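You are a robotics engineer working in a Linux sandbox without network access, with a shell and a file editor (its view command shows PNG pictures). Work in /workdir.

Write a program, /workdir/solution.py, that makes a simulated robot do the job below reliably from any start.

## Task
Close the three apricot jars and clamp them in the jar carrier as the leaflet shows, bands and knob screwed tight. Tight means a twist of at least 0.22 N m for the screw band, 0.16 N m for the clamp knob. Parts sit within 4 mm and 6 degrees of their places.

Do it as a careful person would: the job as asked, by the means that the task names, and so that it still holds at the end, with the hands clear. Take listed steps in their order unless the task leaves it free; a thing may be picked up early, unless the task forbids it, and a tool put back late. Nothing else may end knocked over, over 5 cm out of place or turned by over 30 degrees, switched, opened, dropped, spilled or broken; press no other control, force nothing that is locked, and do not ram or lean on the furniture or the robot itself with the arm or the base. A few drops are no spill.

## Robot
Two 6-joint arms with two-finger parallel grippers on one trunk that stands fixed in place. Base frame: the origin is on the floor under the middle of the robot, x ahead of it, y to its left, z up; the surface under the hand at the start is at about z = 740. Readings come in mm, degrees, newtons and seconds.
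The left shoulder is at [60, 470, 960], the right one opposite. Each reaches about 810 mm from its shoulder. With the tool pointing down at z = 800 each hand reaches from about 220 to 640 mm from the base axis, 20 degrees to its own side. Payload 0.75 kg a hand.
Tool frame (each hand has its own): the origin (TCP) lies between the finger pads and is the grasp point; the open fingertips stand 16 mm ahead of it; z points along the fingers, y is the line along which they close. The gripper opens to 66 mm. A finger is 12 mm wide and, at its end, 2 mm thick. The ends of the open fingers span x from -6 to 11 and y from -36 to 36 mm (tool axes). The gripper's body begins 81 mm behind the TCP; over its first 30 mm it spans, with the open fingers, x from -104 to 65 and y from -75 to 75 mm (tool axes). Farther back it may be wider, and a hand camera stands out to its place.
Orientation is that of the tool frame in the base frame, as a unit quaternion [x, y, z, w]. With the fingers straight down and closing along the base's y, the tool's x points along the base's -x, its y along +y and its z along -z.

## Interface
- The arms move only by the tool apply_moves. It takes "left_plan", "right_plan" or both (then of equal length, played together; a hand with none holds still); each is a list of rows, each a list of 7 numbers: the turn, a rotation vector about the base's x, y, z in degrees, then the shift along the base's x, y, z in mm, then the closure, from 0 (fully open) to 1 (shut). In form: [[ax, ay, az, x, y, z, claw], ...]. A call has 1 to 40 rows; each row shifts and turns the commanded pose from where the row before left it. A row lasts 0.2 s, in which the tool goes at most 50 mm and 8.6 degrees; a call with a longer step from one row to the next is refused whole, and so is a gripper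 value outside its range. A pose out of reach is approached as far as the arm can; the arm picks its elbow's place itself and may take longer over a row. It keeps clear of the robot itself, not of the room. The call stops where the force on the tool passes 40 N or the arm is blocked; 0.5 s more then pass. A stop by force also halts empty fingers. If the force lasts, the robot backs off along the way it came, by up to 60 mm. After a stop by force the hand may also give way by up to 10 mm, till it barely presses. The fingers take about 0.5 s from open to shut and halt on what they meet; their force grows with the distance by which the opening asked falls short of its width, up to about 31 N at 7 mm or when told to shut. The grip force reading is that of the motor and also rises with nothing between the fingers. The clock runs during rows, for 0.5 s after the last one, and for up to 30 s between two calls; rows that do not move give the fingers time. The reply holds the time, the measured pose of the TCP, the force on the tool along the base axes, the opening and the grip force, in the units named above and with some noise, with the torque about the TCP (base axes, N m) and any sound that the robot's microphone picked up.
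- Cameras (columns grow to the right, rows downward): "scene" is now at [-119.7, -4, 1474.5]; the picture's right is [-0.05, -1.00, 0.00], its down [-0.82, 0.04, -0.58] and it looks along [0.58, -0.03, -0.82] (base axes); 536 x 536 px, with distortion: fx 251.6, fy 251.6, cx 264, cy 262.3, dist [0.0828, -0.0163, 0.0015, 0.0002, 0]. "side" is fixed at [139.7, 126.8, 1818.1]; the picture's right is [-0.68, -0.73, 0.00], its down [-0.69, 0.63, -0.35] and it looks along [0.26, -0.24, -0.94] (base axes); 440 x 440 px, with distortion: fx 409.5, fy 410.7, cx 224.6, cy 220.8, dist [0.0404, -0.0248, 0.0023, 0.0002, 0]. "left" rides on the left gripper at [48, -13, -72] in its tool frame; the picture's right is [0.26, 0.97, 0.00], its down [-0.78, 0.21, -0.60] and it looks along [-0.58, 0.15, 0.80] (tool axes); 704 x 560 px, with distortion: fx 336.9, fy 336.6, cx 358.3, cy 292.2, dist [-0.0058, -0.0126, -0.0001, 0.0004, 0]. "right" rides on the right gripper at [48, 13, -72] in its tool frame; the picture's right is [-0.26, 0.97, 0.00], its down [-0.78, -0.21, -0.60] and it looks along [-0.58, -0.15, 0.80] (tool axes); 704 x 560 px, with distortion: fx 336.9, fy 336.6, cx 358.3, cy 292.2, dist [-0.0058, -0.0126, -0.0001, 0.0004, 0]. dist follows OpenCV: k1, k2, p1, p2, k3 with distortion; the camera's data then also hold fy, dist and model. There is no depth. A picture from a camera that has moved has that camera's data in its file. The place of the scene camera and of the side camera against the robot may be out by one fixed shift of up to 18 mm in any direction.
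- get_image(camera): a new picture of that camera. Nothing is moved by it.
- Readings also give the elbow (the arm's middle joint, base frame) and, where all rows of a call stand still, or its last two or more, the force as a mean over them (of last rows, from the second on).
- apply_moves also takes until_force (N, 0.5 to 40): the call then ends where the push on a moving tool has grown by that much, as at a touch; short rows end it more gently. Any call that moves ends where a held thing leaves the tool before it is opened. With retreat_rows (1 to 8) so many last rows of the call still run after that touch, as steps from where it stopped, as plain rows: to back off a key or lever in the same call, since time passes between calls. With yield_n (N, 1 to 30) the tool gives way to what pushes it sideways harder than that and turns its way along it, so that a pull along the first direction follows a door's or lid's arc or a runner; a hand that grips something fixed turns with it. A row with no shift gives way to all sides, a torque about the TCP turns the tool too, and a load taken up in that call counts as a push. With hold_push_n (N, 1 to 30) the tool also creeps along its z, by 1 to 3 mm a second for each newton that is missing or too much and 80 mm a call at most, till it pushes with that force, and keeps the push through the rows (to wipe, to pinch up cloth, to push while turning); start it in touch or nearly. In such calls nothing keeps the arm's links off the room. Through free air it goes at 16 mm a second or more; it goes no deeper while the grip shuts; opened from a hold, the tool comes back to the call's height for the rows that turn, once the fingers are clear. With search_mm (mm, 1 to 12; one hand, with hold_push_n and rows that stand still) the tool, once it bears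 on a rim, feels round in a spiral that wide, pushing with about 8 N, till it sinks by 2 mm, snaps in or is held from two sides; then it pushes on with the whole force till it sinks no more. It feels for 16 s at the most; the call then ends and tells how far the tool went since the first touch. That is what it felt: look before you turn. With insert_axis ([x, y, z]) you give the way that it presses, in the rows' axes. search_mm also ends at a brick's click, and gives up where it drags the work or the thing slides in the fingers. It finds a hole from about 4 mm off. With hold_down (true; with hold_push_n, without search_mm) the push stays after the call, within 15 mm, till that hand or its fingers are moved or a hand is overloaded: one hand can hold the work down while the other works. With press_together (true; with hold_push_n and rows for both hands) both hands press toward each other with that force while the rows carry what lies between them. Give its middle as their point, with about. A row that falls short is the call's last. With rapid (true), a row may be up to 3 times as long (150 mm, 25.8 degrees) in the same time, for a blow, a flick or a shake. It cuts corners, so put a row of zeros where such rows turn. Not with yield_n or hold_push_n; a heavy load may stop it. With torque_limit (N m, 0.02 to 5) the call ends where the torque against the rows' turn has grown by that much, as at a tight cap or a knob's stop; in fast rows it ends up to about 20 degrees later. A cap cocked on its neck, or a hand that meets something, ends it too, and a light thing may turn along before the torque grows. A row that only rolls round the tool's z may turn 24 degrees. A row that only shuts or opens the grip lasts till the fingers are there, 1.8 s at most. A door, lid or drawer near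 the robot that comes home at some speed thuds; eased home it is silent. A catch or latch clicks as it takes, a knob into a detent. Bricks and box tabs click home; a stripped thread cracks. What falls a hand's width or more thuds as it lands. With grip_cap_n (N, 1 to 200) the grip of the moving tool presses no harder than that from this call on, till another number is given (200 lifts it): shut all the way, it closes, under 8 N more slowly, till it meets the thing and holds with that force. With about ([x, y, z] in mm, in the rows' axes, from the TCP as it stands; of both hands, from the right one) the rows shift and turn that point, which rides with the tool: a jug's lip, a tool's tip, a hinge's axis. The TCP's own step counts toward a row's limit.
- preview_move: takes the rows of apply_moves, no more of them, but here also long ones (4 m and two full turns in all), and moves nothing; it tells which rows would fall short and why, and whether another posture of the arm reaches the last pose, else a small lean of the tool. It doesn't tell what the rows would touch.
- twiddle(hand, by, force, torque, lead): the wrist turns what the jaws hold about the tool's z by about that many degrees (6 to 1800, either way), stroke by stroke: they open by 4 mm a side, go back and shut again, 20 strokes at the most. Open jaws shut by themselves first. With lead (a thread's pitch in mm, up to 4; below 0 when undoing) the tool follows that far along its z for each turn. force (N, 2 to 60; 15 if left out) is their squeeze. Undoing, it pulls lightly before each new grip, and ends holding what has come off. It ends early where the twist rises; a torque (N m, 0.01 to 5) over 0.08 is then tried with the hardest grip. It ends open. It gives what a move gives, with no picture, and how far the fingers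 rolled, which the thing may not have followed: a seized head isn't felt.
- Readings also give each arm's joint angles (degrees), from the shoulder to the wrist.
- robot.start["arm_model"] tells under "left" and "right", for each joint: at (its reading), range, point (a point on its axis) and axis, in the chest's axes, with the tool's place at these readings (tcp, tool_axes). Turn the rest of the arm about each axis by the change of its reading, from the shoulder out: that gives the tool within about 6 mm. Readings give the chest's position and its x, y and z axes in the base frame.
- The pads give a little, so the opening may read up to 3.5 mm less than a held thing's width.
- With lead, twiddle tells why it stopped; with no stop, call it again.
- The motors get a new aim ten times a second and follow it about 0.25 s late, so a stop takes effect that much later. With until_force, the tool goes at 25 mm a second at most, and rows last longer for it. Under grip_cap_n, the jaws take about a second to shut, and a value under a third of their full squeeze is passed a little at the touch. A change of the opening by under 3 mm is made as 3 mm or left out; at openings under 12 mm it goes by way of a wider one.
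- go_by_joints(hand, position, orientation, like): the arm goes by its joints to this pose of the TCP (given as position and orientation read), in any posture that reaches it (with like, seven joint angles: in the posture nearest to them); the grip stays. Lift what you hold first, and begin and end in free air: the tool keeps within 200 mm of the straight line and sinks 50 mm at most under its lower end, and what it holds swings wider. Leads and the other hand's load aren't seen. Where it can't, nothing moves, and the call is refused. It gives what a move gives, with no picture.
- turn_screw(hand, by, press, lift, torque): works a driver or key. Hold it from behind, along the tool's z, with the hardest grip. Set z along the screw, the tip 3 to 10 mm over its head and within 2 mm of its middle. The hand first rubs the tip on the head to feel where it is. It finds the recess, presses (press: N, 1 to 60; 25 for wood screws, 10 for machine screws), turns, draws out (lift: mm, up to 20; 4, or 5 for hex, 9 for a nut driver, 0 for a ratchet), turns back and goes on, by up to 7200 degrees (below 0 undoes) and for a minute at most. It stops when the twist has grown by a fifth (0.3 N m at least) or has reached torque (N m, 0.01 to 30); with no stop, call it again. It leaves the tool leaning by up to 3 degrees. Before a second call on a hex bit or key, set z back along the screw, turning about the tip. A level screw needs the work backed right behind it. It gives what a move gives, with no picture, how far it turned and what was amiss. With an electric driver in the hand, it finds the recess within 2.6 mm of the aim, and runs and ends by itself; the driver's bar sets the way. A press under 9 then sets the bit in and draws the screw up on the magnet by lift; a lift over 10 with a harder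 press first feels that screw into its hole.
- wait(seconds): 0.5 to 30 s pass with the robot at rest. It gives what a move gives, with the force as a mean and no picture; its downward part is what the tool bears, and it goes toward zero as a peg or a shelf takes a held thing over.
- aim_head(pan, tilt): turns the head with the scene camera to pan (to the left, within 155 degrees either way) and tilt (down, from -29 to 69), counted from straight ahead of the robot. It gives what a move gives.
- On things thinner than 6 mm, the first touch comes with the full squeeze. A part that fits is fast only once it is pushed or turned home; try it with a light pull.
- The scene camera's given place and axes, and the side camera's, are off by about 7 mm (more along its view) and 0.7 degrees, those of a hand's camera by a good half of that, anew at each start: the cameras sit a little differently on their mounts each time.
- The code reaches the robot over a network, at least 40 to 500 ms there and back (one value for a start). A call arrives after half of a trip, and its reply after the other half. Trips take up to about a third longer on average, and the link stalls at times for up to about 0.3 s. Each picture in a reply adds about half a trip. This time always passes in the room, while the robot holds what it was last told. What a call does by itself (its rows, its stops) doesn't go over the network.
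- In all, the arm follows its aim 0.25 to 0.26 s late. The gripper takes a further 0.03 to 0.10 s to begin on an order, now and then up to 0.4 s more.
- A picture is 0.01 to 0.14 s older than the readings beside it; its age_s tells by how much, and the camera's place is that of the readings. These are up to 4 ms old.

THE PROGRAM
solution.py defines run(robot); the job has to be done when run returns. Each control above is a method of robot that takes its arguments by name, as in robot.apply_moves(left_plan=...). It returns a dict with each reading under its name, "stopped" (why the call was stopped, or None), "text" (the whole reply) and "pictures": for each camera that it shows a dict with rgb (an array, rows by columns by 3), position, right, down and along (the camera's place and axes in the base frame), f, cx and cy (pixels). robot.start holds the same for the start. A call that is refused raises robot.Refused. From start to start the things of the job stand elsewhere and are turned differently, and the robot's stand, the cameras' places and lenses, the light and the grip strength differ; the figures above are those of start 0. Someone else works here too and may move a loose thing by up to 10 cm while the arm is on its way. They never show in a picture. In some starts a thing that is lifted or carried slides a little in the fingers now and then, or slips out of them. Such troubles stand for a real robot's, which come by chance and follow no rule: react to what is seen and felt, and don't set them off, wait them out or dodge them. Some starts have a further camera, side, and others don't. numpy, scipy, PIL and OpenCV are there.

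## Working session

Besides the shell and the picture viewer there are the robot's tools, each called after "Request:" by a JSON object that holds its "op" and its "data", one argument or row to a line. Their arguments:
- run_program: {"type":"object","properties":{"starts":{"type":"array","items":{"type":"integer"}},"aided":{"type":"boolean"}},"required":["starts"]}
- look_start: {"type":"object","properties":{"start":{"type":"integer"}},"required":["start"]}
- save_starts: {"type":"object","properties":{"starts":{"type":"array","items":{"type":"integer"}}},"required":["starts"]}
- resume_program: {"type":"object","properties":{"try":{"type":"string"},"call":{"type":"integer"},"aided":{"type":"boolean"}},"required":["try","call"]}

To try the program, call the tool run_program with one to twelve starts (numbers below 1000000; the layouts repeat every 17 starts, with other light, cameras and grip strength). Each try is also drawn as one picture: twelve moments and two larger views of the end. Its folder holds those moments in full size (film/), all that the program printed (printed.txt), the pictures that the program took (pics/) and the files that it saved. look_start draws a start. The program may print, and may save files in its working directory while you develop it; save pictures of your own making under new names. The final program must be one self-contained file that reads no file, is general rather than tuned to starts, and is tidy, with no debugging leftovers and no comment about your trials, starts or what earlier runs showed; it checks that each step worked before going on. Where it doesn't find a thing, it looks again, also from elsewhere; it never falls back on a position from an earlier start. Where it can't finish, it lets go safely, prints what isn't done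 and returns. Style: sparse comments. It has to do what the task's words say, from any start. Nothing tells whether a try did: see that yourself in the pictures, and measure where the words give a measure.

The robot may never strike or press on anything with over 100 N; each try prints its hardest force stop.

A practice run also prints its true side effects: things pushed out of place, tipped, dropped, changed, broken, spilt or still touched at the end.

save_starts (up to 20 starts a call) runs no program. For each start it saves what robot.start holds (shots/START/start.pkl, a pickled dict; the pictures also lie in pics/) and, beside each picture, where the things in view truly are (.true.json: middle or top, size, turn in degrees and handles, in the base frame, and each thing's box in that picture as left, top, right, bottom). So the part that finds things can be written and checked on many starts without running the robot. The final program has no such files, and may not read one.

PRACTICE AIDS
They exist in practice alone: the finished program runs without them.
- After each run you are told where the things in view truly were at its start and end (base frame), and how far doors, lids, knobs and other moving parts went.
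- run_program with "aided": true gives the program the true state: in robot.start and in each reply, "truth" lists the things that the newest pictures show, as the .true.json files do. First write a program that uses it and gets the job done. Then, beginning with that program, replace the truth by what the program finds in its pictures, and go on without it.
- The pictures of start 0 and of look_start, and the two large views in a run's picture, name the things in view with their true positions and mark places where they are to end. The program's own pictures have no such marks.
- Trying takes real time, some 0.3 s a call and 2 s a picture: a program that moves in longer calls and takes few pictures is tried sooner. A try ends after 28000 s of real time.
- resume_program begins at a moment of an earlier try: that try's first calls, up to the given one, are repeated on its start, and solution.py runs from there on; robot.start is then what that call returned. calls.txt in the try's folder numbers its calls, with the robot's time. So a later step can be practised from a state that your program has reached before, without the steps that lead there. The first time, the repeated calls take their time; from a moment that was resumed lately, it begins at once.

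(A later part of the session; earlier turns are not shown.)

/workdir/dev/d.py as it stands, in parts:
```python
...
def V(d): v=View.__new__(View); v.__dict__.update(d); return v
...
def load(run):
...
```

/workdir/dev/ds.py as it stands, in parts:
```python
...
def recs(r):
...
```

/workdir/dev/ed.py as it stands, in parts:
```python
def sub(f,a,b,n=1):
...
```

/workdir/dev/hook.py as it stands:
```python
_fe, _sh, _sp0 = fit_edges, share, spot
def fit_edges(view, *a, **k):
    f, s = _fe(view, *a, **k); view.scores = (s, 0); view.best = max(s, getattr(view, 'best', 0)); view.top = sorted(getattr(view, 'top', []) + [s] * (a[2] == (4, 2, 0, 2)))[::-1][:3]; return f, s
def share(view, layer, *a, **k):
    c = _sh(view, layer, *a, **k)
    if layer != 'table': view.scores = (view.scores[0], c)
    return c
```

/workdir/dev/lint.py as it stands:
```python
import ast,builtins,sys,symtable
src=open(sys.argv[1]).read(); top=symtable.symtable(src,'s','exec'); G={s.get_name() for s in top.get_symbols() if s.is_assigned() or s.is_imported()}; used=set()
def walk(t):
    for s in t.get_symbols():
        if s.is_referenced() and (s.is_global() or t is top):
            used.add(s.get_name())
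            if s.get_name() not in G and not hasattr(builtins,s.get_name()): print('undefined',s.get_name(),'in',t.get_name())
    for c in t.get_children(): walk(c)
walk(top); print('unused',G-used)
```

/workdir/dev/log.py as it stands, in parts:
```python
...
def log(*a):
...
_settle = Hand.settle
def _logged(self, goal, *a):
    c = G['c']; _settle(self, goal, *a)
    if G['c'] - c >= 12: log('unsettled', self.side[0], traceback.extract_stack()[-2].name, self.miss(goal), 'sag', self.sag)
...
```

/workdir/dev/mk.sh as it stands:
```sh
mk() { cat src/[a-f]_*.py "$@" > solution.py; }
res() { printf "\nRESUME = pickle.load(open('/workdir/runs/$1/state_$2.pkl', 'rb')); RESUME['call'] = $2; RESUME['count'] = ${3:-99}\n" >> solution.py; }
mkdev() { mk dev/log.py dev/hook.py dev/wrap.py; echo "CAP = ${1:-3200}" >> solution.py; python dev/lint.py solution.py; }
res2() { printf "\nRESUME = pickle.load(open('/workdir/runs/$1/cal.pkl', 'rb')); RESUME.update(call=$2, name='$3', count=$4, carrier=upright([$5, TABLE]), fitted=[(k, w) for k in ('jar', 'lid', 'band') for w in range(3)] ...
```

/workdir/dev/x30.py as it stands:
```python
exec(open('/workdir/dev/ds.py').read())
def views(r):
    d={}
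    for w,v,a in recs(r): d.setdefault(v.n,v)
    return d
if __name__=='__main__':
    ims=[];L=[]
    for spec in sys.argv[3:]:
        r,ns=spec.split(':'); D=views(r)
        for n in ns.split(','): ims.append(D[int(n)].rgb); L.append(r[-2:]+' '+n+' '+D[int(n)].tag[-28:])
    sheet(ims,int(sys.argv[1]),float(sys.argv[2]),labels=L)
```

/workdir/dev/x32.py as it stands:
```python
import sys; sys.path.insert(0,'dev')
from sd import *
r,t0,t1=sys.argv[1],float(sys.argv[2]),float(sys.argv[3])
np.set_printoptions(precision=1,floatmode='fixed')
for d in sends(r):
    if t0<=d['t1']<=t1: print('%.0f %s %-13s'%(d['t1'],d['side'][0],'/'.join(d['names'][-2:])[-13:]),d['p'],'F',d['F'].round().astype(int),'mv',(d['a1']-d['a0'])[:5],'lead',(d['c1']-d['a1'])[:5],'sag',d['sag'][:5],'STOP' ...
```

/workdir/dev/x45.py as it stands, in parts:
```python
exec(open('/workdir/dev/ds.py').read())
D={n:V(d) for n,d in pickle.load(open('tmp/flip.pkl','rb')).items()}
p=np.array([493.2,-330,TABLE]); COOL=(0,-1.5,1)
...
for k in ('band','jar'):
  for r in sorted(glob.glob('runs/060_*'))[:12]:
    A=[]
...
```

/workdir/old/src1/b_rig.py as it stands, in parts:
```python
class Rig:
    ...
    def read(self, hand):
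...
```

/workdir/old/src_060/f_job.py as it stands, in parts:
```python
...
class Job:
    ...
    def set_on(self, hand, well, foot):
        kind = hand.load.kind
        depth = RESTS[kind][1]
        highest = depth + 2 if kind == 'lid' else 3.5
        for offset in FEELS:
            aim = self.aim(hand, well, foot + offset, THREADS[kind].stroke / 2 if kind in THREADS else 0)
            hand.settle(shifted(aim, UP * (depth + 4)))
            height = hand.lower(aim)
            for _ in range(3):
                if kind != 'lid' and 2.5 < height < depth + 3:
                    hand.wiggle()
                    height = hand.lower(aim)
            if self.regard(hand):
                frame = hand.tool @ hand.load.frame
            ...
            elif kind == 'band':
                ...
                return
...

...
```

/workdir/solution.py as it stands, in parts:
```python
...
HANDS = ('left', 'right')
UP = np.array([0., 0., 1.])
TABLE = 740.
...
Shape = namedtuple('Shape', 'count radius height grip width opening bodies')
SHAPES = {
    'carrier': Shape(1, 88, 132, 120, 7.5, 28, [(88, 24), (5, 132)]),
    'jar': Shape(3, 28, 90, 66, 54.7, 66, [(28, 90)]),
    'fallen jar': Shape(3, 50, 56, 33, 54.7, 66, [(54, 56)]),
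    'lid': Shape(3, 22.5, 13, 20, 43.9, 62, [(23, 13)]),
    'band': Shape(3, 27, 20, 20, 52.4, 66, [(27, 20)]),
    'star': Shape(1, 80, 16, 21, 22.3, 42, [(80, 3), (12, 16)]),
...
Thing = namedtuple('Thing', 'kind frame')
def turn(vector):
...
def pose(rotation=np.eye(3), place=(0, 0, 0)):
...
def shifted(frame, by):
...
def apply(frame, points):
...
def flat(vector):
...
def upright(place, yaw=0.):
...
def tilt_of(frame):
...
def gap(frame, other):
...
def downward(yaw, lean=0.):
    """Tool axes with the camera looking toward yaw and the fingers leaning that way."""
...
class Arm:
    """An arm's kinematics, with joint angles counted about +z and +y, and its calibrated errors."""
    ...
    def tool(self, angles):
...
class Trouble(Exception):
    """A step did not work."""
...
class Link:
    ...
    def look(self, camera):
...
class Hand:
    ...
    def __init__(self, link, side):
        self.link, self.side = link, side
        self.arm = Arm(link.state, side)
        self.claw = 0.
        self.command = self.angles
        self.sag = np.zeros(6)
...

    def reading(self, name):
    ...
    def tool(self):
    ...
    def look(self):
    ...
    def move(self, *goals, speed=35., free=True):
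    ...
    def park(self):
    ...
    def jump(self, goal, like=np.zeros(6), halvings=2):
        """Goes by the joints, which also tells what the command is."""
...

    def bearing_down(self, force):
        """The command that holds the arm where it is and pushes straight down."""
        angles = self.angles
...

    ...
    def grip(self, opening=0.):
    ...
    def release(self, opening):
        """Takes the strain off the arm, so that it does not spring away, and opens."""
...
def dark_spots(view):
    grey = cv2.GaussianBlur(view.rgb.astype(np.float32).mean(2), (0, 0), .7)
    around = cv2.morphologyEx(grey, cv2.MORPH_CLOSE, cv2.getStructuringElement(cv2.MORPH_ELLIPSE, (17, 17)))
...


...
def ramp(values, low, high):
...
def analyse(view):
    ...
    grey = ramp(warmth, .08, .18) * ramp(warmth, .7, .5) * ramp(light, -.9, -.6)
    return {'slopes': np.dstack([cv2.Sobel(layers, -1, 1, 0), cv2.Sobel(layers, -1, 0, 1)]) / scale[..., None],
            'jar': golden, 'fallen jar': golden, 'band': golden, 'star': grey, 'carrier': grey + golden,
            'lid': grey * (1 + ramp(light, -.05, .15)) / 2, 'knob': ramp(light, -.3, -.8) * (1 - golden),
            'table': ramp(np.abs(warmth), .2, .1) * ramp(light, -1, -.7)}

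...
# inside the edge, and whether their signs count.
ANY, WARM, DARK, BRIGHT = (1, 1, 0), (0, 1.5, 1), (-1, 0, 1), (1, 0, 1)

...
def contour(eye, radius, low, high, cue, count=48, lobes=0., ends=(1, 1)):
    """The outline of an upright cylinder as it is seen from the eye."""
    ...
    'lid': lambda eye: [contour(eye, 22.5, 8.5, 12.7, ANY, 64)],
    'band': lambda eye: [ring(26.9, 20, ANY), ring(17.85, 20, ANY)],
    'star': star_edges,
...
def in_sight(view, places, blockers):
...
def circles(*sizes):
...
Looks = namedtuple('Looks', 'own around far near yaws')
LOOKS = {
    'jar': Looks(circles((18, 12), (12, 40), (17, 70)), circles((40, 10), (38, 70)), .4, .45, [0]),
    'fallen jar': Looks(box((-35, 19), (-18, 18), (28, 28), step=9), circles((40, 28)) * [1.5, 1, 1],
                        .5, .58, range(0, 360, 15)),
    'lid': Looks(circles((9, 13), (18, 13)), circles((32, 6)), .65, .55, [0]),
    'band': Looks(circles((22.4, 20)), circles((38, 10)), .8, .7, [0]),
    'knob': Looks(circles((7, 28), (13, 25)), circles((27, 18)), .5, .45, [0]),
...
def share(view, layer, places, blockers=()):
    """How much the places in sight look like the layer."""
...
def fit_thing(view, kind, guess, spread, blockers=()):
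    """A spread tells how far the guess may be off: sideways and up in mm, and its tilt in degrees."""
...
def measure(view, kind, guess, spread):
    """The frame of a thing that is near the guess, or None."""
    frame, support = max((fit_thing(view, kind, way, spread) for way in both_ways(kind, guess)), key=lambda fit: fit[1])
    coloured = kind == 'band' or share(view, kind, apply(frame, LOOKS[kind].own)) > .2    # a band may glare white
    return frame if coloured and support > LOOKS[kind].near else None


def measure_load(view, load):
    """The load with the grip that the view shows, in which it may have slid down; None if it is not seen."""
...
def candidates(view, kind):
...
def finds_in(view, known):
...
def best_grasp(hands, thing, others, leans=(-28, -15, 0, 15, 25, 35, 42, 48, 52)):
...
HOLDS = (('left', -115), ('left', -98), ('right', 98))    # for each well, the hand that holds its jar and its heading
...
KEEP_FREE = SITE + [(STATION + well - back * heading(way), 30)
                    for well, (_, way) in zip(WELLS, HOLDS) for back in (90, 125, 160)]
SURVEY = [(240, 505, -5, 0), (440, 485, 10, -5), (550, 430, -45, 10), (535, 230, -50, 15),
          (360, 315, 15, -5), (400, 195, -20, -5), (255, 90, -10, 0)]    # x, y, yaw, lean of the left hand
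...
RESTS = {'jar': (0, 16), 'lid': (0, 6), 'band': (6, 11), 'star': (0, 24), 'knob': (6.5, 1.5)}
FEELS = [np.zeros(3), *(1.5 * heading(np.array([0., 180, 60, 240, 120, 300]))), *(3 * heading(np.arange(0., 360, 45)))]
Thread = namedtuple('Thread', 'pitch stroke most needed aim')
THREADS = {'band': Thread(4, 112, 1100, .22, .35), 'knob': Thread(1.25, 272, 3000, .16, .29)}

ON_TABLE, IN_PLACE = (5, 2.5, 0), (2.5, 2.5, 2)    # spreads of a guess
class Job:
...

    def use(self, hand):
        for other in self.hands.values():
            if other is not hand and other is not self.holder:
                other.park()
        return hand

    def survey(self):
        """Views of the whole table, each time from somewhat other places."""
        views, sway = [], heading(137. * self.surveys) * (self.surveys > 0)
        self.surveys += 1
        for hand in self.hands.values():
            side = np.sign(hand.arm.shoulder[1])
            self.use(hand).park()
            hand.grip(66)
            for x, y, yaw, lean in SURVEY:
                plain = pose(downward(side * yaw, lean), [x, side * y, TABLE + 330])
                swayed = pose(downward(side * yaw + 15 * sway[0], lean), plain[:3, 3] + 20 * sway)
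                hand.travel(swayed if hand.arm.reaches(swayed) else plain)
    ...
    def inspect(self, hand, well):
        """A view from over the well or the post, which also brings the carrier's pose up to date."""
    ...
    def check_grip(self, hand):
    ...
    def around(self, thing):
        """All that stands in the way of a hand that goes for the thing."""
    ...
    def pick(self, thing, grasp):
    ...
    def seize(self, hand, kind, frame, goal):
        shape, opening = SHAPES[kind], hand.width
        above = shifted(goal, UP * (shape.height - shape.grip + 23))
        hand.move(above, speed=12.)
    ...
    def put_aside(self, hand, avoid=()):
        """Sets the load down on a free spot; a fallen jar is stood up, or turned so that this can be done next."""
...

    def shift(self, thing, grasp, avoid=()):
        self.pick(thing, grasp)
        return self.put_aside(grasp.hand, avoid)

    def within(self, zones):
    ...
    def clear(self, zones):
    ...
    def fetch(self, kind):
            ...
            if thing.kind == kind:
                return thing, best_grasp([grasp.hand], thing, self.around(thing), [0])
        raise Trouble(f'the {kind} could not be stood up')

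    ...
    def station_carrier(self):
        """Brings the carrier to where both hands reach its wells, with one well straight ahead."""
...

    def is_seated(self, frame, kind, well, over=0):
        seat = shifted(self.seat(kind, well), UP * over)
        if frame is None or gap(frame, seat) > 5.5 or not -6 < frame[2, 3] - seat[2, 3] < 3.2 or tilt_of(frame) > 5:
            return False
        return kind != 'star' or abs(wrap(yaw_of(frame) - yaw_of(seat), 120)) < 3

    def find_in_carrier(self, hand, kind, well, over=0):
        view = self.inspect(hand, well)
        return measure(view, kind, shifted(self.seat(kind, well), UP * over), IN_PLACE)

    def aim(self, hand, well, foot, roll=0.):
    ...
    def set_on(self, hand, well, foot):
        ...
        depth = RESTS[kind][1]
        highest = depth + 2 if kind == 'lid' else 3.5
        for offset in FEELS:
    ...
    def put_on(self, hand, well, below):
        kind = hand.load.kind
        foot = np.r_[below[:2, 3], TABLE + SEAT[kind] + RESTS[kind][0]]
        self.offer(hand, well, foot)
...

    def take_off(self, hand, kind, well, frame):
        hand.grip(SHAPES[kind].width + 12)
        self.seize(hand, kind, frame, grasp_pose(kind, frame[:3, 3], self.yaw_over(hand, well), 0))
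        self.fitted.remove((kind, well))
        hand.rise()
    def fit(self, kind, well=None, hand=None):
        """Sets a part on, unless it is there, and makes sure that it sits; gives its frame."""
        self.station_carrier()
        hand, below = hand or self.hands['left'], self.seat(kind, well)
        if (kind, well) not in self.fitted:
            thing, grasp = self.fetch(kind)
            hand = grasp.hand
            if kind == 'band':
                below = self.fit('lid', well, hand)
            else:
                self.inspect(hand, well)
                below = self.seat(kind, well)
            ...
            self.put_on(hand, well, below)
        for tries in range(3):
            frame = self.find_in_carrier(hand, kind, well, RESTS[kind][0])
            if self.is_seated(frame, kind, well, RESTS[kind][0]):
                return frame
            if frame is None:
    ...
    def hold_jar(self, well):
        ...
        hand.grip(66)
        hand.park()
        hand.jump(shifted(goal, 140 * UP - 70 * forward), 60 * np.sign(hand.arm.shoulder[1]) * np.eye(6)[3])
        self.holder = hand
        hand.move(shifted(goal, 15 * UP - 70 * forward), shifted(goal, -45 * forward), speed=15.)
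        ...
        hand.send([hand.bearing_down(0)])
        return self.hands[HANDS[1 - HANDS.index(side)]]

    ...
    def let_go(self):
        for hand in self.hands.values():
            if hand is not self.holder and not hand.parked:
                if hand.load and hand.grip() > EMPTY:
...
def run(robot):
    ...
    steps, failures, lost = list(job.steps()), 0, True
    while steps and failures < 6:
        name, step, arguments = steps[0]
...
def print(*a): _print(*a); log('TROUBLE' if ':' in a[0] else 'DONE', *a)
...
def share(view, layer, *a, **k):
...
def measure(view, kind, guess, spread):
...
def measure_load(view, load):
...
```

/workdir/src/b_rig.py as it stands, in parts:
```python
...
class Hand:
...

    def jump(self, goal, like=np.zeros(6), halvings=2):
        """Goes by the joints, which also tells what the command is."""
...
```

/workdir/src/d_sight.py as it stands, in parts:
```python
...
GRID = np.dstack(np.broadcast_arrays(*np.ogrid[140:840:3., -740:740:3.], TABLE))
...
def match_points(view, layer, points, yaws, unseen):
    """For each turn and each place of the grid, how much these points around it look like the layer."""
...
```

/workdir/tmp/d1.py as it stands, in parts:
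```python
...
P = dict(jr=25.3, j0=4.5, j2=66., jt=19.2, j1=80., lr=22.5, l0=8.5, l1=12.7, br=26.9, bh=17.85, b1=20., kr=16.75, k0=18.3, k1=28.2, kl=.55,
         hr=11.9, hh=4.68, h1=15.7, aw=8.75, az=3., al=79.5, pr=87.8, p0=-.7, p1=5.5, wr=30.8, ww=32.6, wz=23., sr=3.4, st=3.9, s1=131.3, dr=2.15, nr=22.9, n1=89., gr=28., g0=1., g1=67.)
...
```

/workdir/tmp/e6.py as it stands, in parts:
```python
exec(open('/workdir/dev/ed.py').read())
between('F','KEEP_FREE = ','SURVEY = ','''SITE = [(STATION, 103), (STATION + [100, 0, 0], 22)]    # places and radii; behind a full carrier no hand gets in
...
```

```bash
cd /workdir; cat dev/ed.py; cat > tmp/e1.py <<'E'
exec(open('/workdir/dev/ed.py').read())
sub('A', """    'band': Shape(3, 27,""", """    'flipped lid': Shape(3, 22.5, 13, 17.5, 43.9, 62, [(23, 13)]),
    'band': Shape(3, 27,""")
sub('B', """        self.arm = Arm(link.state, side)
""", """        self.arm = Arm(link.state, side)
        self.sign = np.sign(self.arm.shoulder[1])
""")
sub('B', """    def bearing_down(self, force):""", """    def jump_level(self, goal):
        \"\"\"From the parking place to a pose in which the fingers point across the robot.\"\"\"
        self.park()
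        self.jump(goal, 60 * self.sign * np.eye(6)[3])

    def bearing_down(self, force):""")
sub('D', """    return {'slopes'""", """    orange = cv2.dilate(ramp(relative[..., 0] - relative[..., 1], .55, .75), np.ones((3, 3)))
    return {'slopes'""")
sub('D', """            'table': ramp(""", """            'flipped lid': orange, 'table': ramp(""")
sub('D', "ANY, WARM, DARK, BRIGHT = (1, 1, 0), (0, 1.5, 1), (-1, 0, 1), (1, 0, 1)", "ANY, WARM, COOL, DARK, BRIGHT = (1, 1, 0), (0, 1.5, 1), (0, -1.5, 1), (-1, 0, 1), (1, 0, 1)")
sub('D', """    'band': lambda eye""", """    'flipped lid': lambda eye: [contour(eye, 22.55, 5.5, 6.7, WARM, 64), contour(eye, 18, 6.7, 11, COOL, 64)],
    'band': lambda eye""")
sub('D', """    'band': Looks(""", """    'flipped lid': Looks(circles((20.3, 6.7)), circles((32, 6)), .6, .6, [0]),
    'band': Looks(""")
sub('D', """    coloured = kind == 'band' or share(view, kind, apply(frame, LOOKS[kind].own)) > .2    # a band may glare white
    return frame if coloured and support > LOOKS[kind].near else None
""", """    own, seal = (share(view, layer, apply(frame, LOOKS[layer].own)) for layer in (kind, 'flipped lid'))
    coloured = kind == 'band' or own > .2 and (kind != 'lid' or seal < .5)    # a band may glare white
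    return frame if coloured and support > LOOKS[kind].near else None
""")
sub('F', """    def survey(self):""", """    def other(self, hand):
        return self.hands[HANDS[1 - HANDS.index(hand.side)]]

    def survey(self):""")
sub('F', """    def use(self, hand):
        for other in self.hands.values():
            if other is not hand and other is not self.holder:
                other.park()
        return hand

    def other(self, hand):
        return self.hands[HANDS[1 - HANDS.index(hand.side)]]
""", """    def other(self, hand):
        return self.hands[HANDS[1 - HANDS.index(hand.side)]]

    def use(self, hand):
        if self.other(hand) is not self.holder:
            self.other(hand).park()
        return hand
""")
sub('F', """            side = np.sign(hand.arm.shoulder[1])
""", "")
sub('F', "plain = pose(downward(side * yaw, lean), [x, side * y, TABLE + 330])", "plain = pose(downward(hand.sign * yaw, lean), [x, hand.sign * y, TABLE + 330])")
sub('F', "swayed = pose(downward(side * yaw + 15", "swayed = pose(downward(hand.sign * yaw + 15")
sub('F', "above = shifted(goal, UP * (shape.height - shape.grip + 23))", "above = shifted(goal, frame[:3, 2] * (shape.height - shape.grip + 23))")
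sub('F', """    def shift(self, thing, grasp, avoid=()):
        self.pick(thing, grasp)
        return self.put_aside(grasp.hand, avoid)
""", """    def hand_over(self, giver):
        \"\"\"Holds the top of a flipped lid out to the other hand, which takes it with its fingers crosswise.\"\"\"
        taker, shape = self.other(giver), SHAPES['lid']
        taker.grip(shape.opening)
        giver.jump_level(pose(downward(-90 * giver.sign, 90), MEETING))
        frame = giver.tool @ giver.load.frame @ pose(turn([180, 0, 0]), UP * shape.height)
        axes = downward(-90 * taker.sign, 90) @ turn(UP * 90 * taker.sign)
        try:
            taker.jump_level(pose(axes, apply(frame, 140 * UP)))
            taker.move(pose(axes, apply(frame, 70 * UP)), speed=12.)
            frame, support = fit_thing(taker.look(), 'lid', frame, (5, 5, 2))
            if support < LOOKS['lid'].near:
                raise Trouble('the lid is not seen in the other hand')
            self.seize(taker, 'lid', frame, pose(axes, apply(frame, shape.grip * UP)))
            giver.release(shape.opening)
        finally:
            for hand in (giver, taker):
                hand.move(hand.tool @ pose(place=-70 * UP), speed=12.)
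                hand.park()
        self.check_grip(taker)
        return taker

    def shift(self, thing, grasp, avoid=()):
        self.pick(thing, grasp)
        return self.put_aside(self.hand_over(grasp.hand) if thing.kind == 'flipped lid' else grasp.hand, avoid)
""")
sub('F', "return thing, best_grasp([grasp.hand], thing, self.around(thing), [0])", "return thing, best_grasp(self.hands.values(), thing, self.around(thing), [0])")
sub('F', "could not be stood up", "could not be set upright")
sub('F', """        hand.park()
        hand.jump(shifted(goal, 140 * UP - 70 * forward), 60 * np.sign(hand.arm.shoulder[1]) * np.eye(6)[3])
""", """        hand.jump_level(shifted(goal, 140 * UP - 70 * forward))
""")
sub('F', "return self.hands[HANDS[1 - HANDS.index(side)]]", "return self.other(hand)")
sub('F', "if hand is not self.holder and not hand.parked:", "if hand is not self.holder and (hand.load or not hand.parked):")
sub('E', """SURVEY = [""", """MEETING = np.array([400., 0, TABLE + 260])    # where one hand passes a thing to the other
SURVEY = [""")
# bands
sub('F', """    def is_seated(self, frame, kind, well, over=0):
        seat = shifted(self.seat(kind, well), UP * over)
        if frame is None or gap(frame, seat) > 5.5 or not -6 < frame[2, 3] - seat[2, 3] < 3.2 or tilt_of(frame) > 5:
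            return False
""", """    def is_seated(self, frame, kind, well, over=0):
        seat = self.seat(kind, well)
        if frame is None or gap(frame, seat) > 5.5 or not -6 < (frame - seat)[2, 3] < over + 3.2 or tilt_of(frame) > 5:
            return False
""")
sub('F', """        view = self.inspect(hand, well)
        return measure(view, kind, shifted(self.seat(kind, well), UP * over), IN_PLACE)
""", """        \"\"\"A part's frame, or None; a free second hand looks too before that.\"\"\"
        for viewer in (hand, self.other(hand)):
            if viewer is not self.holder:
                frame = measure(self.inspect(viewer, well), kind, shifted(self.seat(kind, well), UP * over), IN_PLACE)
                if frame is not None:
                    return frame
        return None
""")
sub('F', "highest = depth + 2 if kind == 'lid' else 3.5", "highest = {'lid': depth + 2, 'band': 2.5}.get(kind, 3.5)")
sub('F', "foot = np.r_[below[:2, 3], TABLE", "foot = np.r_[(below + self.seat(kind, well))[:2, 3] / 2, TABLE")
sub('F', """        for tries in range(3):
            frame = self.find_in_carrier(hand, kind, well, RESTS[kind][0])
            if self.is_seated(frame, kind, well, RESTS[kind][0]):
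""", """        over = THREADS[kind].started if kind in THREADS else 0
        for tries in range(3):
            frame = self.find_in_carrier(hand, kind, well, over)
            if self.is_seated(frame, kind, well, over):
""")
sub('F', """    def take_off(self, hand, kind, well, frame):
        hand.grip(SHAPES[kind].width + 12)
""", """    def take_off(self, hand, kind, well, frame):
        self.inspect(hand, well)
        hand.grip(SHAPES[kind].width + 12)
""")
sub('F', """        self.station_carrier()
        self.clear(KEEP_FREE)
        shape, thread = SHAPES[kind], THREADS[kind]
        held = 1 if well is None else well
        self.inspect(self.hands[HOLDS[held][0]], None)
        hand = self.hold_jar(held)
        frame = self.find_in_carrier(hand, kind, well, 4)
        if frame is None:
""", """        shape, thread, held = SHAPES[kind], THREADS[kind], 1 if well is None else well
        self.fit(kind, well, self.hands[HOLDS[held][0]])
        self.clear(KEEP_FREE)
        hand = self.hold_jar(held)
        frame = self.find_in_carrier(hand, kind, well, thread.started)
        if not self.is_seated(frame, kind, well, thread.started):
""")
sub('E', """Thread = namedtuple('Thread', 'pitch stroke most needed aim')
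THREADS = {'band': Thread(4, 112, 1100, .22, .35), 'knob': Thread(1.25, 272, 3000, .16, .29)}""", """# Pitch and height over the seat after the first stroke in mm, turns in degrees, twists in N m.
Thread = namedtuple('Thread', 'pitch started stroke most needed aim')
THREADS = {'band': Thread(4, 4.5, 112, 1100, .22, .35), 'knob': Thread(1.25, 5.6, 272, 3000, .16, .29)}""")
E
python tmp/e1.py; . dev/mk.sh; mk; python dev/lint.py solution.py
```

```text
def sub(f,a,b,n=1):
    f='/workdir/src/'+{'A':'a_geom','B':'b_rig','C':'c_dots','D':'d_sight','E':'e_plan','F':'f_job'}[f]+'.py' if len(f)==1 else f
    s=open(f).read(); assert s.count(a)>=1,(f,a); open(f,'w').write(s.replace(a,b) if n==0 else s.replace(a,b,n))
def between(f,a,b,new):
    f='/workdir/src/'+{'A':'a_geom','B':'b_rig','C':'c_dots','D':'d_sight','E':'e_plan','F':'f_job'}[f]+'.py' if len(f)==1 else f
    s=open(f).read(); i=s.index(a); j=s.index(b,i) if b else len(s); open(f,'w').write(s[:i]+new+s[j:])
undefined MEETING in hand_over
unused {'run', '_'}Traceback (most recent call last):
  File "/workdir/tmp/e1.py", line 90, in <module>
    sub('E', """SURVEY = [""", """MEETING = np.array([400., 0, TABLE + 260])    # where one hand passes a thing to the other
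    ~~~^^^^^^^^^^^^^^^^^^^^^^^^^^^^^^^^^^^^^^^^^^^^^^^^^^^^^^^^^^^^^^^^^^^^^^^^^^^^^^^^^^^^^^^^^^^^^^^^^^^^^^^^^^^^^^^^^^^^^
    SURVEY = [""")
    ^^^^^^^^^^^^^^
  File "<string>", line 3, in sub
AssertionError: ('/workdir/src/e_plan.py', 'SURVEY = [')
```

```bash
cd /workdir; cp old/src_060/*.py src/; sed -i 's/hand.settle(shifted(aim, UP \* (depth + 4)))/hand.settle(shifted(aim, UP * (depth + 5)), height=2.5)/' src/f_job.py; cp -r src old/src_061; python - <<'E'
s=open('tmp/e1.py').read().replace("sub('E',","sub('F',")
i=s.index('''sub('F', """        view = self.inspect(hand, well)'''); j=s.index('''sub('F', "highest = depth''')
s=s[:i]+s[j:]
i=s.index('''sub('F', """    def take_off'''); j=s.index('''sub('F', """        self.station_carrier()''')
s=s[:i]+s[j:]
s=s.replace("""            frame = self.find_in_carrier(hand, kind, well, over)
            if self.is_seated""","""            frame = self.find_in_carrier(hand, kind, well, over)
            if frame is None:
                hand = self.other(hand)
                frame = self.find_in_carrier(hand, kind, well, over)
            if self.is_seated""")
open('tmp/e1.py','w').write(s)
E
python tmp/e1.py; . dev/mk.sh; mk; python dev/lint.py solution.py; diff -r old/src_061 src | grep -c '^[<>]'
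cat > dev/x47.py <<'E'
exec(open('/workdir/dev/ds.py').read())
from multiprocessing import Pool
D={n:V(d) for n,d in pickle.load(open('tmp/flip.pkl','rb')).items()}
p=np.array([493.2,-330,TABLE])
for n in (570,572,575,579,581,583,589): print(n,[(t.kind,round(float(m),2)) for m,t in finds_in(D[n],[]) if flat(t.frame[:3,3]-p)<20])
print(measure(D[591],'lid',upright(p),(5,2.5,0)), measure(D[591],'flipped lid',upright(p+[3,2,0]),(5,2.5,0))[:3,3])
v=D[596]; v.width=44; print(measure_load(v,Thing('flipped lid',pose(turn([0,180,0]),[0,0,17.5]))).frame[:3,3])
L0=dict(LOOKS)
def job(r):
    out=[];seals=[]
    for w,v,a in recs(r):
        if w=='spot':
            known=[Thing(*t) for t in a[0]]
            for g in candidates(v,'flipped lid'):
                f,s=fit_thing(v,'flipped lid',g,(3,1,0),known); own=apply(f,L0['flipped lid'].own); m=s*share(v,'flipped lid',own,known)*in_sight(v,own,known).mean()
                if m>.35: out.append((round(m,2),round(share(v,'table',apply(f,L0['lid'].around)),2),v.n))
        if w=='measure' and a[0]=='lid' and not a[3]:
            f,s=fit_thing(v,'lid',a[1],a[2]); seals.append(share(v,'flipped lid',apply(f,L0['flipped lid'].own)))
    return r,sorted(out)[::-1][:3],round(max(seals),2)
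import os
with Pool(min(os.cpu_count(),8)) as P:
    for x in P.imap(job,[r[5:] for r in sorted(glob.glob('runs/060_*')+glob.glob('runs/056_*'))]): print(str(x).replace('np.float64','').replace('np.float32',''))
E
time python dev/x47.py
```

```text
unused {'run', '_'}
99
570 []
572 [('lid', 0.67)]
575 []
579 [('lid', 0.67)]
581 [('lid', 0.67)]
583 []
589 [('flipped lid', 1.0)]
None [ 494.  -330.5  739.8]
[ 0.4 -0.1 14.8]
('056_start80', [], (0.04))
('056_start81', [], (0.23))
('056_start82', [], (0.0))
('056_start83', [], (0.0))
('056_start84', [], (0.0))
('056_start85', [], (0.23))
('056_start86', [], (0.0))
('056_start87', [], (0.07))
('056_start88', [], (0.0))
('056_start89', [], (0.0))
('056_start90', [], (0.0))
('056_start91', [], (0.0))
('060_start100', [], (0.0))
('060_start101', [], (0.0))
('060_start82', [], (0.0))
('060_start88', [], (0.0))
('060_start92', [], (0.0))
('060_start93', [], (0.0))
('060_start94', [], (0.14))
('060_start95', [], (0.14))
('060_start96', [], (0.13))
('060_start97', [], (0.0))
('060_start98', [], (0.2))
('060_start99', [], (0.0))
real	1m6.916s
user	2m1.518s
sys	0m2.613s
```

```bash
cd /workdir; cat > dev/x48.py <<'E'
src=open('/workdir/dev/ds.py').read(); exec(src)
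base=open('/workdir/src/d_sight.py').read()
p=np.array([493.2,-330,TABLE]); k='flipped lid'
for size in (3,5,7):
    exec(base.replace('.55, .75), np.ones((3, 3))','.55, .75), np.ones((%d, %d))'%(size,size)))
    D={n:V(d) for n,d in pickle.load(open('tmp/flip.pkl','rb')).items()}
    for n in (570,572,575,579,581,583,589):
        v=D[n]; own,around=LOOKS[k][:2]; sc=cv2.GaussianBlur((match_points(v,k,own,[0],.2)**2*match_points(v,'table',around,[0],.6))[0],(0,0),1.2)[flat(GRID-p)<15].max()
        f,s=fit_thing(v,k,upright(p),(3,1,0)); print(size,n,round(float(sc),2),round(s,2),round(float(share(v,k,apply(f,own))),2),round(float(share(v,'table',apply(f,around))),2),[(t.kind,round(float(m),2)) for m,t in finds_in(v,[]) if flat(t.frame[:3,3]-p)<20])
E
python dev/x48.py
```

```text
3 570 0.2 0.8 0.6 1.0 []
3 572 0.27 0.99 0.85 1.0 [('lid', 0.67)]
3 575 0.28 1.0 0.92 1.0 []
3 579 0.22 0.92 0.69 1.0 [('lid', 0.67)]
3 581 0.24 0.9 0.75 1.0 [('lid', 0.67)]
3 583 0.14 0.84 0.69 1.0 []
3 589 0.36 1.0 1.0 1.0 [('flipped lid', 1.0)]
5 570 0.32 0.8 0.64 1.0 []
5 572 0.43 0.99 0.86 1.0 [('lid', 0.67), ('flipped lid', 0.86)]
5 575 0.44 1.0 0.94 1.0 [('flipped lid', 0.94)]
5 579 0.34 0.92 0.72 1.0 [('lid', 0.67)]
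5 581 0.37 0.9 0.77 1.0 [('lid', 0.67), ('flipped lid', 0.69)]
5 583 0.21 0.84 0.72 1.0 []
5 589 0.48 1.0 1.0 1.0 [('flipped lid', 1.0)]
7 570 0.41 0.8 0.66 1.0 []
7 572 0.57 0.99 0.88 1.0 [('lid', 0.67), ('flipped lid', 0.88)]
7 575 0.56 1.0 0.95 1.0 [('flipped lid', 0.95)]
7 579 0.45 0.92 0.75 1.0 [('lid', 0.67), ('flipped lid', 0.68)]
7 581 0.49 0.9 0.78 1.0 [('lid', 0.67), ('flipped lid', 0.71)]
7 583 0.27 0.84 0.74 1.0 []
7 589 0.61 1.0 1.0 1.0 [('flipped lid', 1.0)]
```

```bash
cd /workdir; python - <<'E'
exec(open('/workdir/dev/ed.py').read())
sub('D','.55, .75), np.ones((3, 3))','.5, .7), np.ones((7, 7))')
sub('D','circles((32, 6)), .6, .6, [0])','circles((32, 6)), .55, .6, [0])')
sub('D','seal < .5','seal < .75')
E
python dev/x47.py | tr '\n' ' '
```

```text
570 [] 572 [('lid', 0.67), ('flipped lid', 0.92)] 575 [('flipped lid', 0.98)] 579 [('lid', 0.67), ('flipped lid', 0.75)] 581 [('lid', 0.67), ('flipped lid', 0.75)] 583 [] 589 [('flipped lid', 1.0)] None [ 494.  -330.5  739.8] [ 0.4 -0.1 14.8] ('056_start80', [], (0.13)) ('056_start81', [], (0.33)) ('056_start82', [], (0.0)) ('056_start83', [], (0.0)) ('056_start84', [((0.36), (0.67), 33)], (0.25)) ('056_start85', [], (0.33)) ('056_start86', [], (0.0)) ('056_start87', [], (0.29)) ('056_start88', [], (0.0)) ('056_start89', [], (0.0)) ('056_start90', [], (0.0)) ('056_start91', [], (0.0)) ('060_start100', [], (0.0)) ('060_start101', [], (0.23)) ('060_start82', [], (0.0)) ('060_start88', [], (0.0)) ('060_start92', [], (0.0)) ('060_start93', [], (0.04)) ('060_start94', [], (0.33)) ('060_start95', [], (0.31)) ('060_start96', [((0.39), (0.65), 48)], (0.34)) ('060_start97', [], (0.0)) ('060_start98', [], (0.33)) ('060_start99', [], (0.0)) 
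```

```bash
cd /workdir; k=$(ls runs/061_start109/pics | grep png | grep -v '^000' | sort -n | grep -n '^583_' | cut -d: -f1); grep get_image runs/061_start109/calls.txt | sed -n ${k}p
cat > dev/peek2.py <<'E'
_seize = Job.seize
def _seize2(self, hand, kind, frame, goal):
    if frame[2, 2] < .5: hand.link.look('side')
    _seize(self, hand, kind, frame, goal)
    log('seized', kind, hand.side, hand.width, hand.tool[:3, 3], hand.load.frame[:3, 3], hand.reading('contact_force'))
    if frame[2, 2] < .5: hand.link.look('side'); hand.look(); self.other(hand).look()
Job.seize = _seize2
E
. dev/mk.sh; mk dev/log.py dev/hook.py dev/wrap.py dev/sends.py dev/peek2.py; sed -i 's/failures < 6/failures < 1/' solution.py
```

```text
530 875.8 s get_image
```

```bash
cd /workdir; . dev/mk.sh; res2 061_start109 530 'setting on lid 3' 1 '309, -1' 5 ""; tail -1 solution.py
```

```text
RESUME = pickle.load(open('/workdir/runs/061_start109/cal.pkl', 'rb')); RESUME.update(call=530, name='setting on lid 3', count=1, carrier=upright([309, -1, TABLE]), fitted=[(k, w) for k in ('jar', 'lid', 'band') for w in range(3)][:5]); 
```

Request:
{"op": "resume_program", "data": {
  "try": "061_start109",
  "call": 530
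}}

```text
start 109: the program ran to its end; ended at 1054 s after 110 calls; force stops 0; side effects: jc lid1 is still touched; picture: runs/064_start109/film.png
truly, at the start (base frame, mm): jar carrier middle [373.0, 73.0, 806.0], turned -170.0 degrees; apricot jar middle [584.0, -99.0, 785.0], turned 145.0 degrees; sealing lid middle [364.0, -316.0, 746.0], turned -46.0 degrees; apricot jar middle [520.0, 427.0, 785.0], turned -141.0 degrees; sealing lid middle [505.0, -258.0, 746.0], turned 54.0 degrees; apricot jar middle [401.0, 225.0, 785.0], turned 77.0 degrees; sealing lid middle [523.0, -477.0, 746.0], turned -85.0 degrees; clamp star middle [650.0, 139.0, 748.0], turned -177.0 degrees; screw band middle [389.0, -96.0, 750.0], turned 171.0 degrees; screw band middle [636.0, -243.0, 750.0], turned 153.0 degrees; screw band middle [529.0, -386.0, 750.0], turned 160.0 degrees; clamp knob middle [315.0, -166.0, 754.0], turned 117.0 degrees
truly, at the end (base frame, mm): jar carrier middle [307.0, 0.0, 806.0], turned 150.0 degrees; apricot jar middle [281.0, -46.0, 793.0], turned 169.0 degrees; sealing lid middle [360.0, 0.0, 838.0], turned -83.0 degrees; apricot jar middle [282.0, 46.0, 793.0], turned 164.0 degrees; sealing lid middle [282.0, -44.0, 853.0], turned 13.0 degrees; apricot jar middle [360.0, -1.0, 793.0], turned 110.0 degrees; sealing lid middle [282.0, 46.0, 838.0], turned 36.0 degrees; clamp star middle [650.0, 139.0, 748.0], turned -177.0 degrees; screw band middle [441.0, -121.0, 750.0], turned 165.0 degrees; screw band middle [636.0, -243.0, 750.0], turned 153.0 degrees; screw band middle [529.0, -386.0, 750.0], turned 160.0 degrees; clamp knob middle [315.0, -166.0, 754.0], turned 117.0 degrees
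```

```bash
cd /workdir; cut -c1-200 runs/064_start109/out.txt | tail -32
```

```text
999 #23 m lid hand_over [-1.2  0.2 -0.7 -0.3 -0.4 -0. ] [100. 100.]
1002 #24 m lid fetch/shift/put_aside [-0.2 -0.   0.2  0.2  0.2  0. ] [ 97.9 100. ]
1005 #25 m lid put_aside/touch_down [ 0.1  0.1  0.1 -0.7  1.4  0. ] [100. 100.]
1026 #26 c <lambda>/fit/inspect [ 0.2  1.1 -0.9  0.2 -0.3  0.1] 84
1036 #28 m lid fit/pick/grab [ 0.   0.7  1.3 -0.   0.  -0. ] [96.5  0. ]
1042 #28 seized lid left 43.9 [364.  420.8 760.6] [-0.3  0.  19.9] [-2.7  1.   3.8]
1045 #29 m lid pick [-0.   0.4  1.  -0.3 -0.7  0. ] [100. 100.]
1050 #30 c fit/put_on/offer [ 0.1  0.2 -0.9  0.4 -0.5  0.1] 86
1052 #31 m lid offer [-0.   0.1  0.2  0.  -0.1  0. ] [100. 100.]
1054 #32 m lid offer [ 0.  -0.3 -0.4 -0.3  0.  -0. ] [100. 100.]
1054 #32 Traceback (most recent call last):
  File "solution.py", line 1727, in run
    try: _run(robot)
         ~~~~^^^^^^^
  File "solution.py", line 1626, in run
    step(*arguments)
    ~~~~^^^^^^^^^^^^
  File "solution.py", line 1697, in <lambda>
    S = [(n, (lambda *a, n=n, f=f: (mark(self, n), f(*a))), a) for n, f, a in S]
                                                   ~^^^^
  File "solution.py", line 1488, in fit
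    self.put_on(hand, well, below)
    ~~~~~~~~~~~^^^^^^^^^^^^^^^^^^^
  File "solution.py", line 1464, in put_on
    self.set_on(hand, well, foot)
    ~~~~~~~~~~~^^^^^^^^^^^^^^^^^^
  File "solution.py", line 1445, in set_on
    hand.settle(shifted(aim, UP * (depth + 5)), height=2.5)
    ~~~~~~~~~~~^^^^^^^^^^^^^^^^^^^^^^^^^^^^^^^^^^^^^^^^^^^^
TypeError: _logged() got an unexpected keyword argument 'height'

1054 #32 end cpu 16 MB 205
```

```bash
cd /workdir; sed -i 's/def _logged(self, goal, \*a):/def _logged(self, goal, *a, **k):/; s/_settle(self, goal, \*a)$/_settle(self, goal, *a, **k)/' dev/log.py; head -12 runs/064_start109/out.txt | cut -c1-200; python dev/x32.py 064_start109 945 1000 | cut -c1-100; ls runs/064_start109/pics | grep png | tail -18 | tr '\n' ' '; python - <<'E'
import glob,cv2,numpy as np
F=sorted(glob.glob('runs/064_start109/pics/*.png')); i=[k for k,f in enumerate(F) if 'side' in f and '000' not in f][0]
ims=[cv2.resize(cv2.imread(f),(500,400)) if 'side' not in f else cv2.resize(cv2.imread(f)[100:300,100:350],(500,400)) for f in F[i-2:i+4]]
cv2.imwrite('tmp/m.png',np.vstack([np.hstack(ims[:3]),np.hstack(ims[3:])]))
E
```

```text
930 #14 found [305.5  -3.2] -1 [[71.7 71.  69. ]]
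930 #14 stock b(437,-125) b(524,-389) b(632,-247) f(493,-330) s(650,150) k(311,-166)
930 #14 setting on lid 3 call 569
949 #16 m flipped lid shift/pick/grab [ 0.4 -0.1  0.   0.   0.   0. ] [100. 100.]
954 #16 seized flipped lid right 43.9 [ 494.3 -331.3  757.7] [ 0.6  0.  18.1] [-2.8 -1.1  6. ]
958 #17 m flipped lid pick [ 0.1 -0.1 -0.6 -0.3  0.3  0. ] [ 98.5 100. ]
961 #17 refused go_by_joints was refused: it found no way there; nothing moved
964 #17 refused go_by_joints was refused: it found no way there; nothing moved
981 #19 seized lid left 43.9 [395.8  27.5 998.4] [-1.4  0.  19.6] [-4.4  3.2  3.3]
993 #22 refused go_by_joints was refused: it found no way there; nothing moved
993 #22 refused go_by_joints was refused: it found no way there; nothing moved
999 #23 m lid hand_over [-1.2  0.2 -0.7 -0.3 -0.4 -0. ] [100. 100.]
946 r travel/move   [ 493.5 -330.8  931.7] F [ 0  0  4] mv [-45.4   8.3  14.4   0.5 -22.5] lead [-0.
949 r grab/move     [ 493.9 -331.3  806.5] F [ 2  1  4] mv [ -0.0  10.5   8.8  -0.1 -19.4] lead [ 0.
951 r seize/move    [ 494.3 -331.1  775.4] F [ 1  1  4] mv [ 0.0  3.7  0.3 -0.1 -3.9] lead [ 0.2 -0.
953 r seize/move    [ 494.5 -331.1  758.2] F [ 1  0  4] mv [ 0.0  2.1  0.0 -0.0 -2.2] lead [ 0.2 -0.
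954 r seize/grip    [ 494.3 -331.3  757.7] F [-3 -1  6] mv [ 0.0  0.1  0.0 -0.2  0.0] lead [ 0.2 -0.
958 r rise/move     [ 492.8 -332.0  929.8] F [ 1  0 -7] mv [ -0.0 -16.4  -8.8  -0.0  25.3] lead [ 0.
960 l and_over/grip [  289.1   433.4  1010.1] F [ 2  0  1] mv [-0.0 -0.0 -0.0  0.1 -0.0] lead [ 0.1 
974 l and_over/move [ 399.7   77.1  996.4] F [-6  4  3] mv [-9.3  3.9 -7.1 -6.8  7.1] lead [-0.2 -0.
976 l seize/move    [ 393.6   44.9  997.7] F [-7  6  2] mv [-4.4  1.4 -3.0 -2.9  3.5] lead [-0.1 -0.
978 l settle/nudge  [ 395.4   44.6  998.5] F [ 1  1  0] mv [-0.0  0.0 -0.1 -0.5  0.2] lead [-0.2 -0.
980 l seize/move    [ 394.9   28.2  998.0] F [-7  6  3] mv [-1.9  1.4 -2.3 -1.2  1.5] lead [-0.0 -0.
981 l seize/grip    [ 395.8   27.5  998.4] F [-4  3  3] mv [ 0.1  0.2 -0.5  0.4 -0.1] lead [-0.1 -0.
983 r _over/release [ 399.8    1.3  997.8] F [ 2  1 -2] mv [-0.0  0.0 -0.0 -0.0 -0.0] lead [ 0.0 -1.
985 r release/grip  [ 399.5    1.3  997.7] F [ 2  2 -2] mv [ 0.0 -0.0 -0.0 -0.1  0.0] lead [ 0.0 -1.
987 r and_over/move [399.6 -68.0 995.8] F [ 9  7 -6] mv [-7.9 -5.4 10.3 -4.5 -7.2] lead [-0.2 -1.9 -
993 l and_over/move [ 395.2   94.9  996.5] F [ 8 -6 -6] mv [ 8.4 -4.7  8.7  6.0 -7.3] lead [ 0.4 -1.
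627_right.png 629_right.png 634_right.png 646_left.png 647_side.png 652_side.png 653_left.png 654_right.png 665_left.png 667_left.png 669_left.png 681_left.png 684_left.png 686_left.png 691_left.png 693_left.png 695_left.png 697_left.png 
```

View /workdir/tmp/m.png

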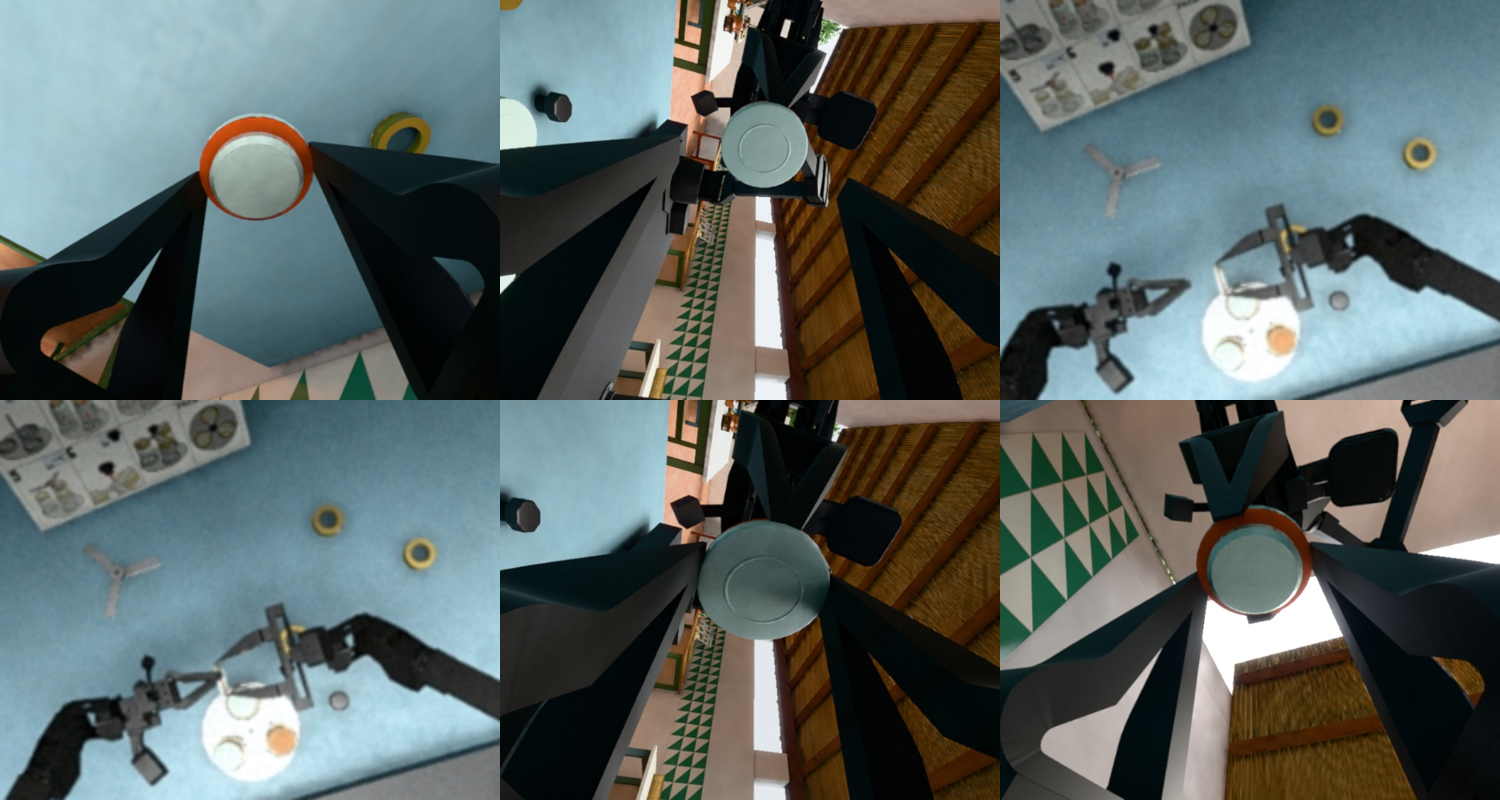

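```bash
cd /workdir; sed -i 's/like=np.zeros(6), halvings=2/like=np.zeros(6), halvings=3/' src/b_rig.py; python dev/x30.py 3 0.75 060_start100:197,198,204,205,211,219; grep -n "star" runs/043_start26/printed.txt | head -4
```

```text
4:setting on the star: the star is not held as it should be
5:setting on the star: the star is not held as it should be
6:setting on the star: the star is not held as it should be
7:setting on the star: the star is not held as it should be
```

View /workdir/tmp/m.png

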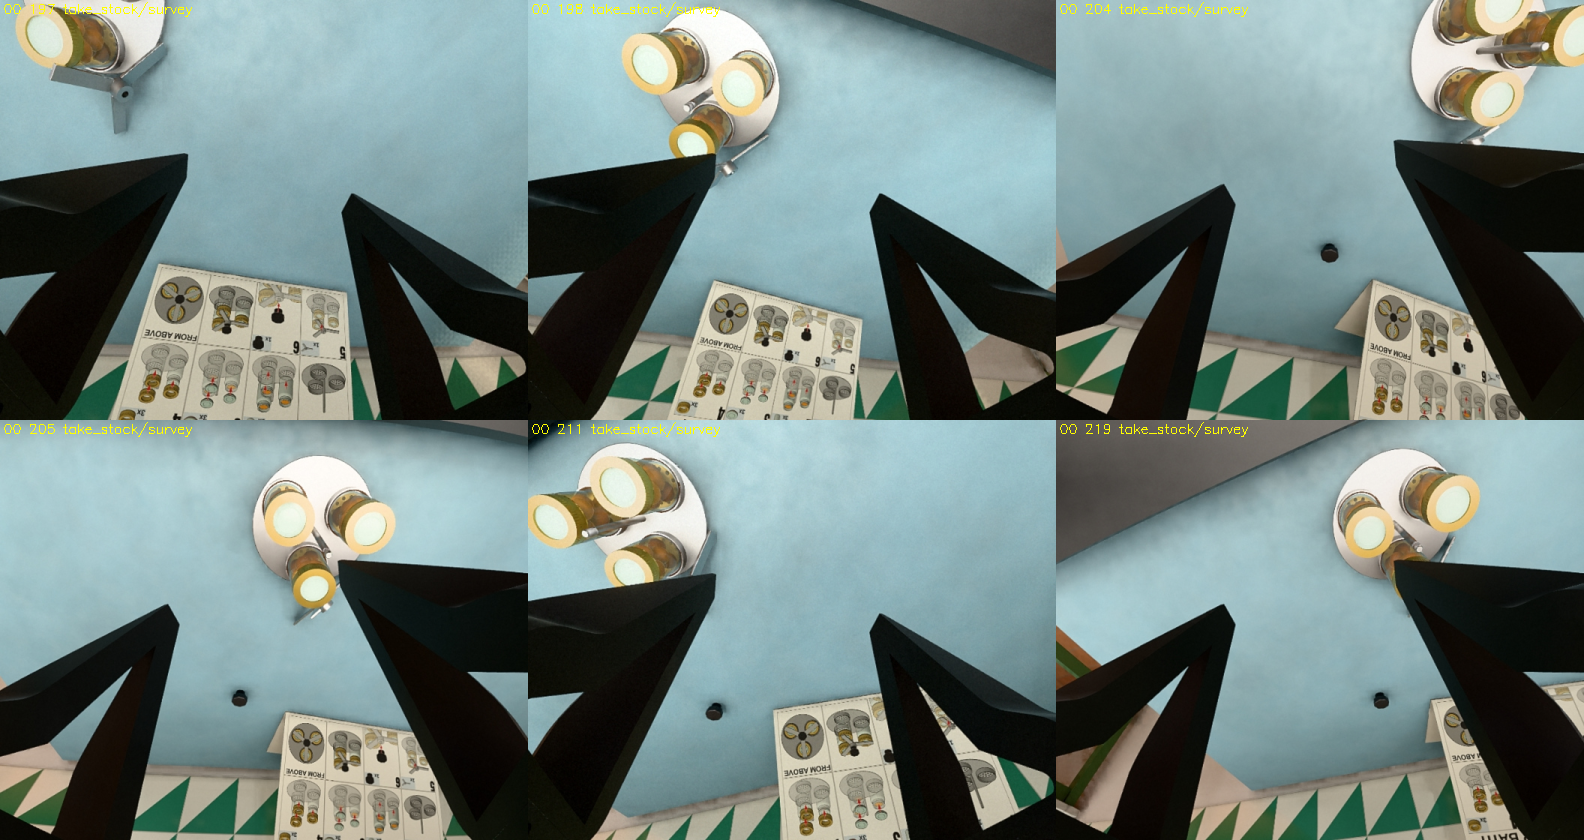

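```bash
cd /workdir; cp -r src old/src_065; . dev/mk.sh; mk dev/log.py dev/hook.py dev/wrap.py dev/sends.py; echo "CAP = 3600" >> solution.py; python dev/lint.py solution.py
```

```text
undefined RESUME in _init
undefined RESUME in _jinit
undefined RESUME in _rest
unused {'_sp0', 'as_things', 'CAP', '_', 'sys', '_st'}
```

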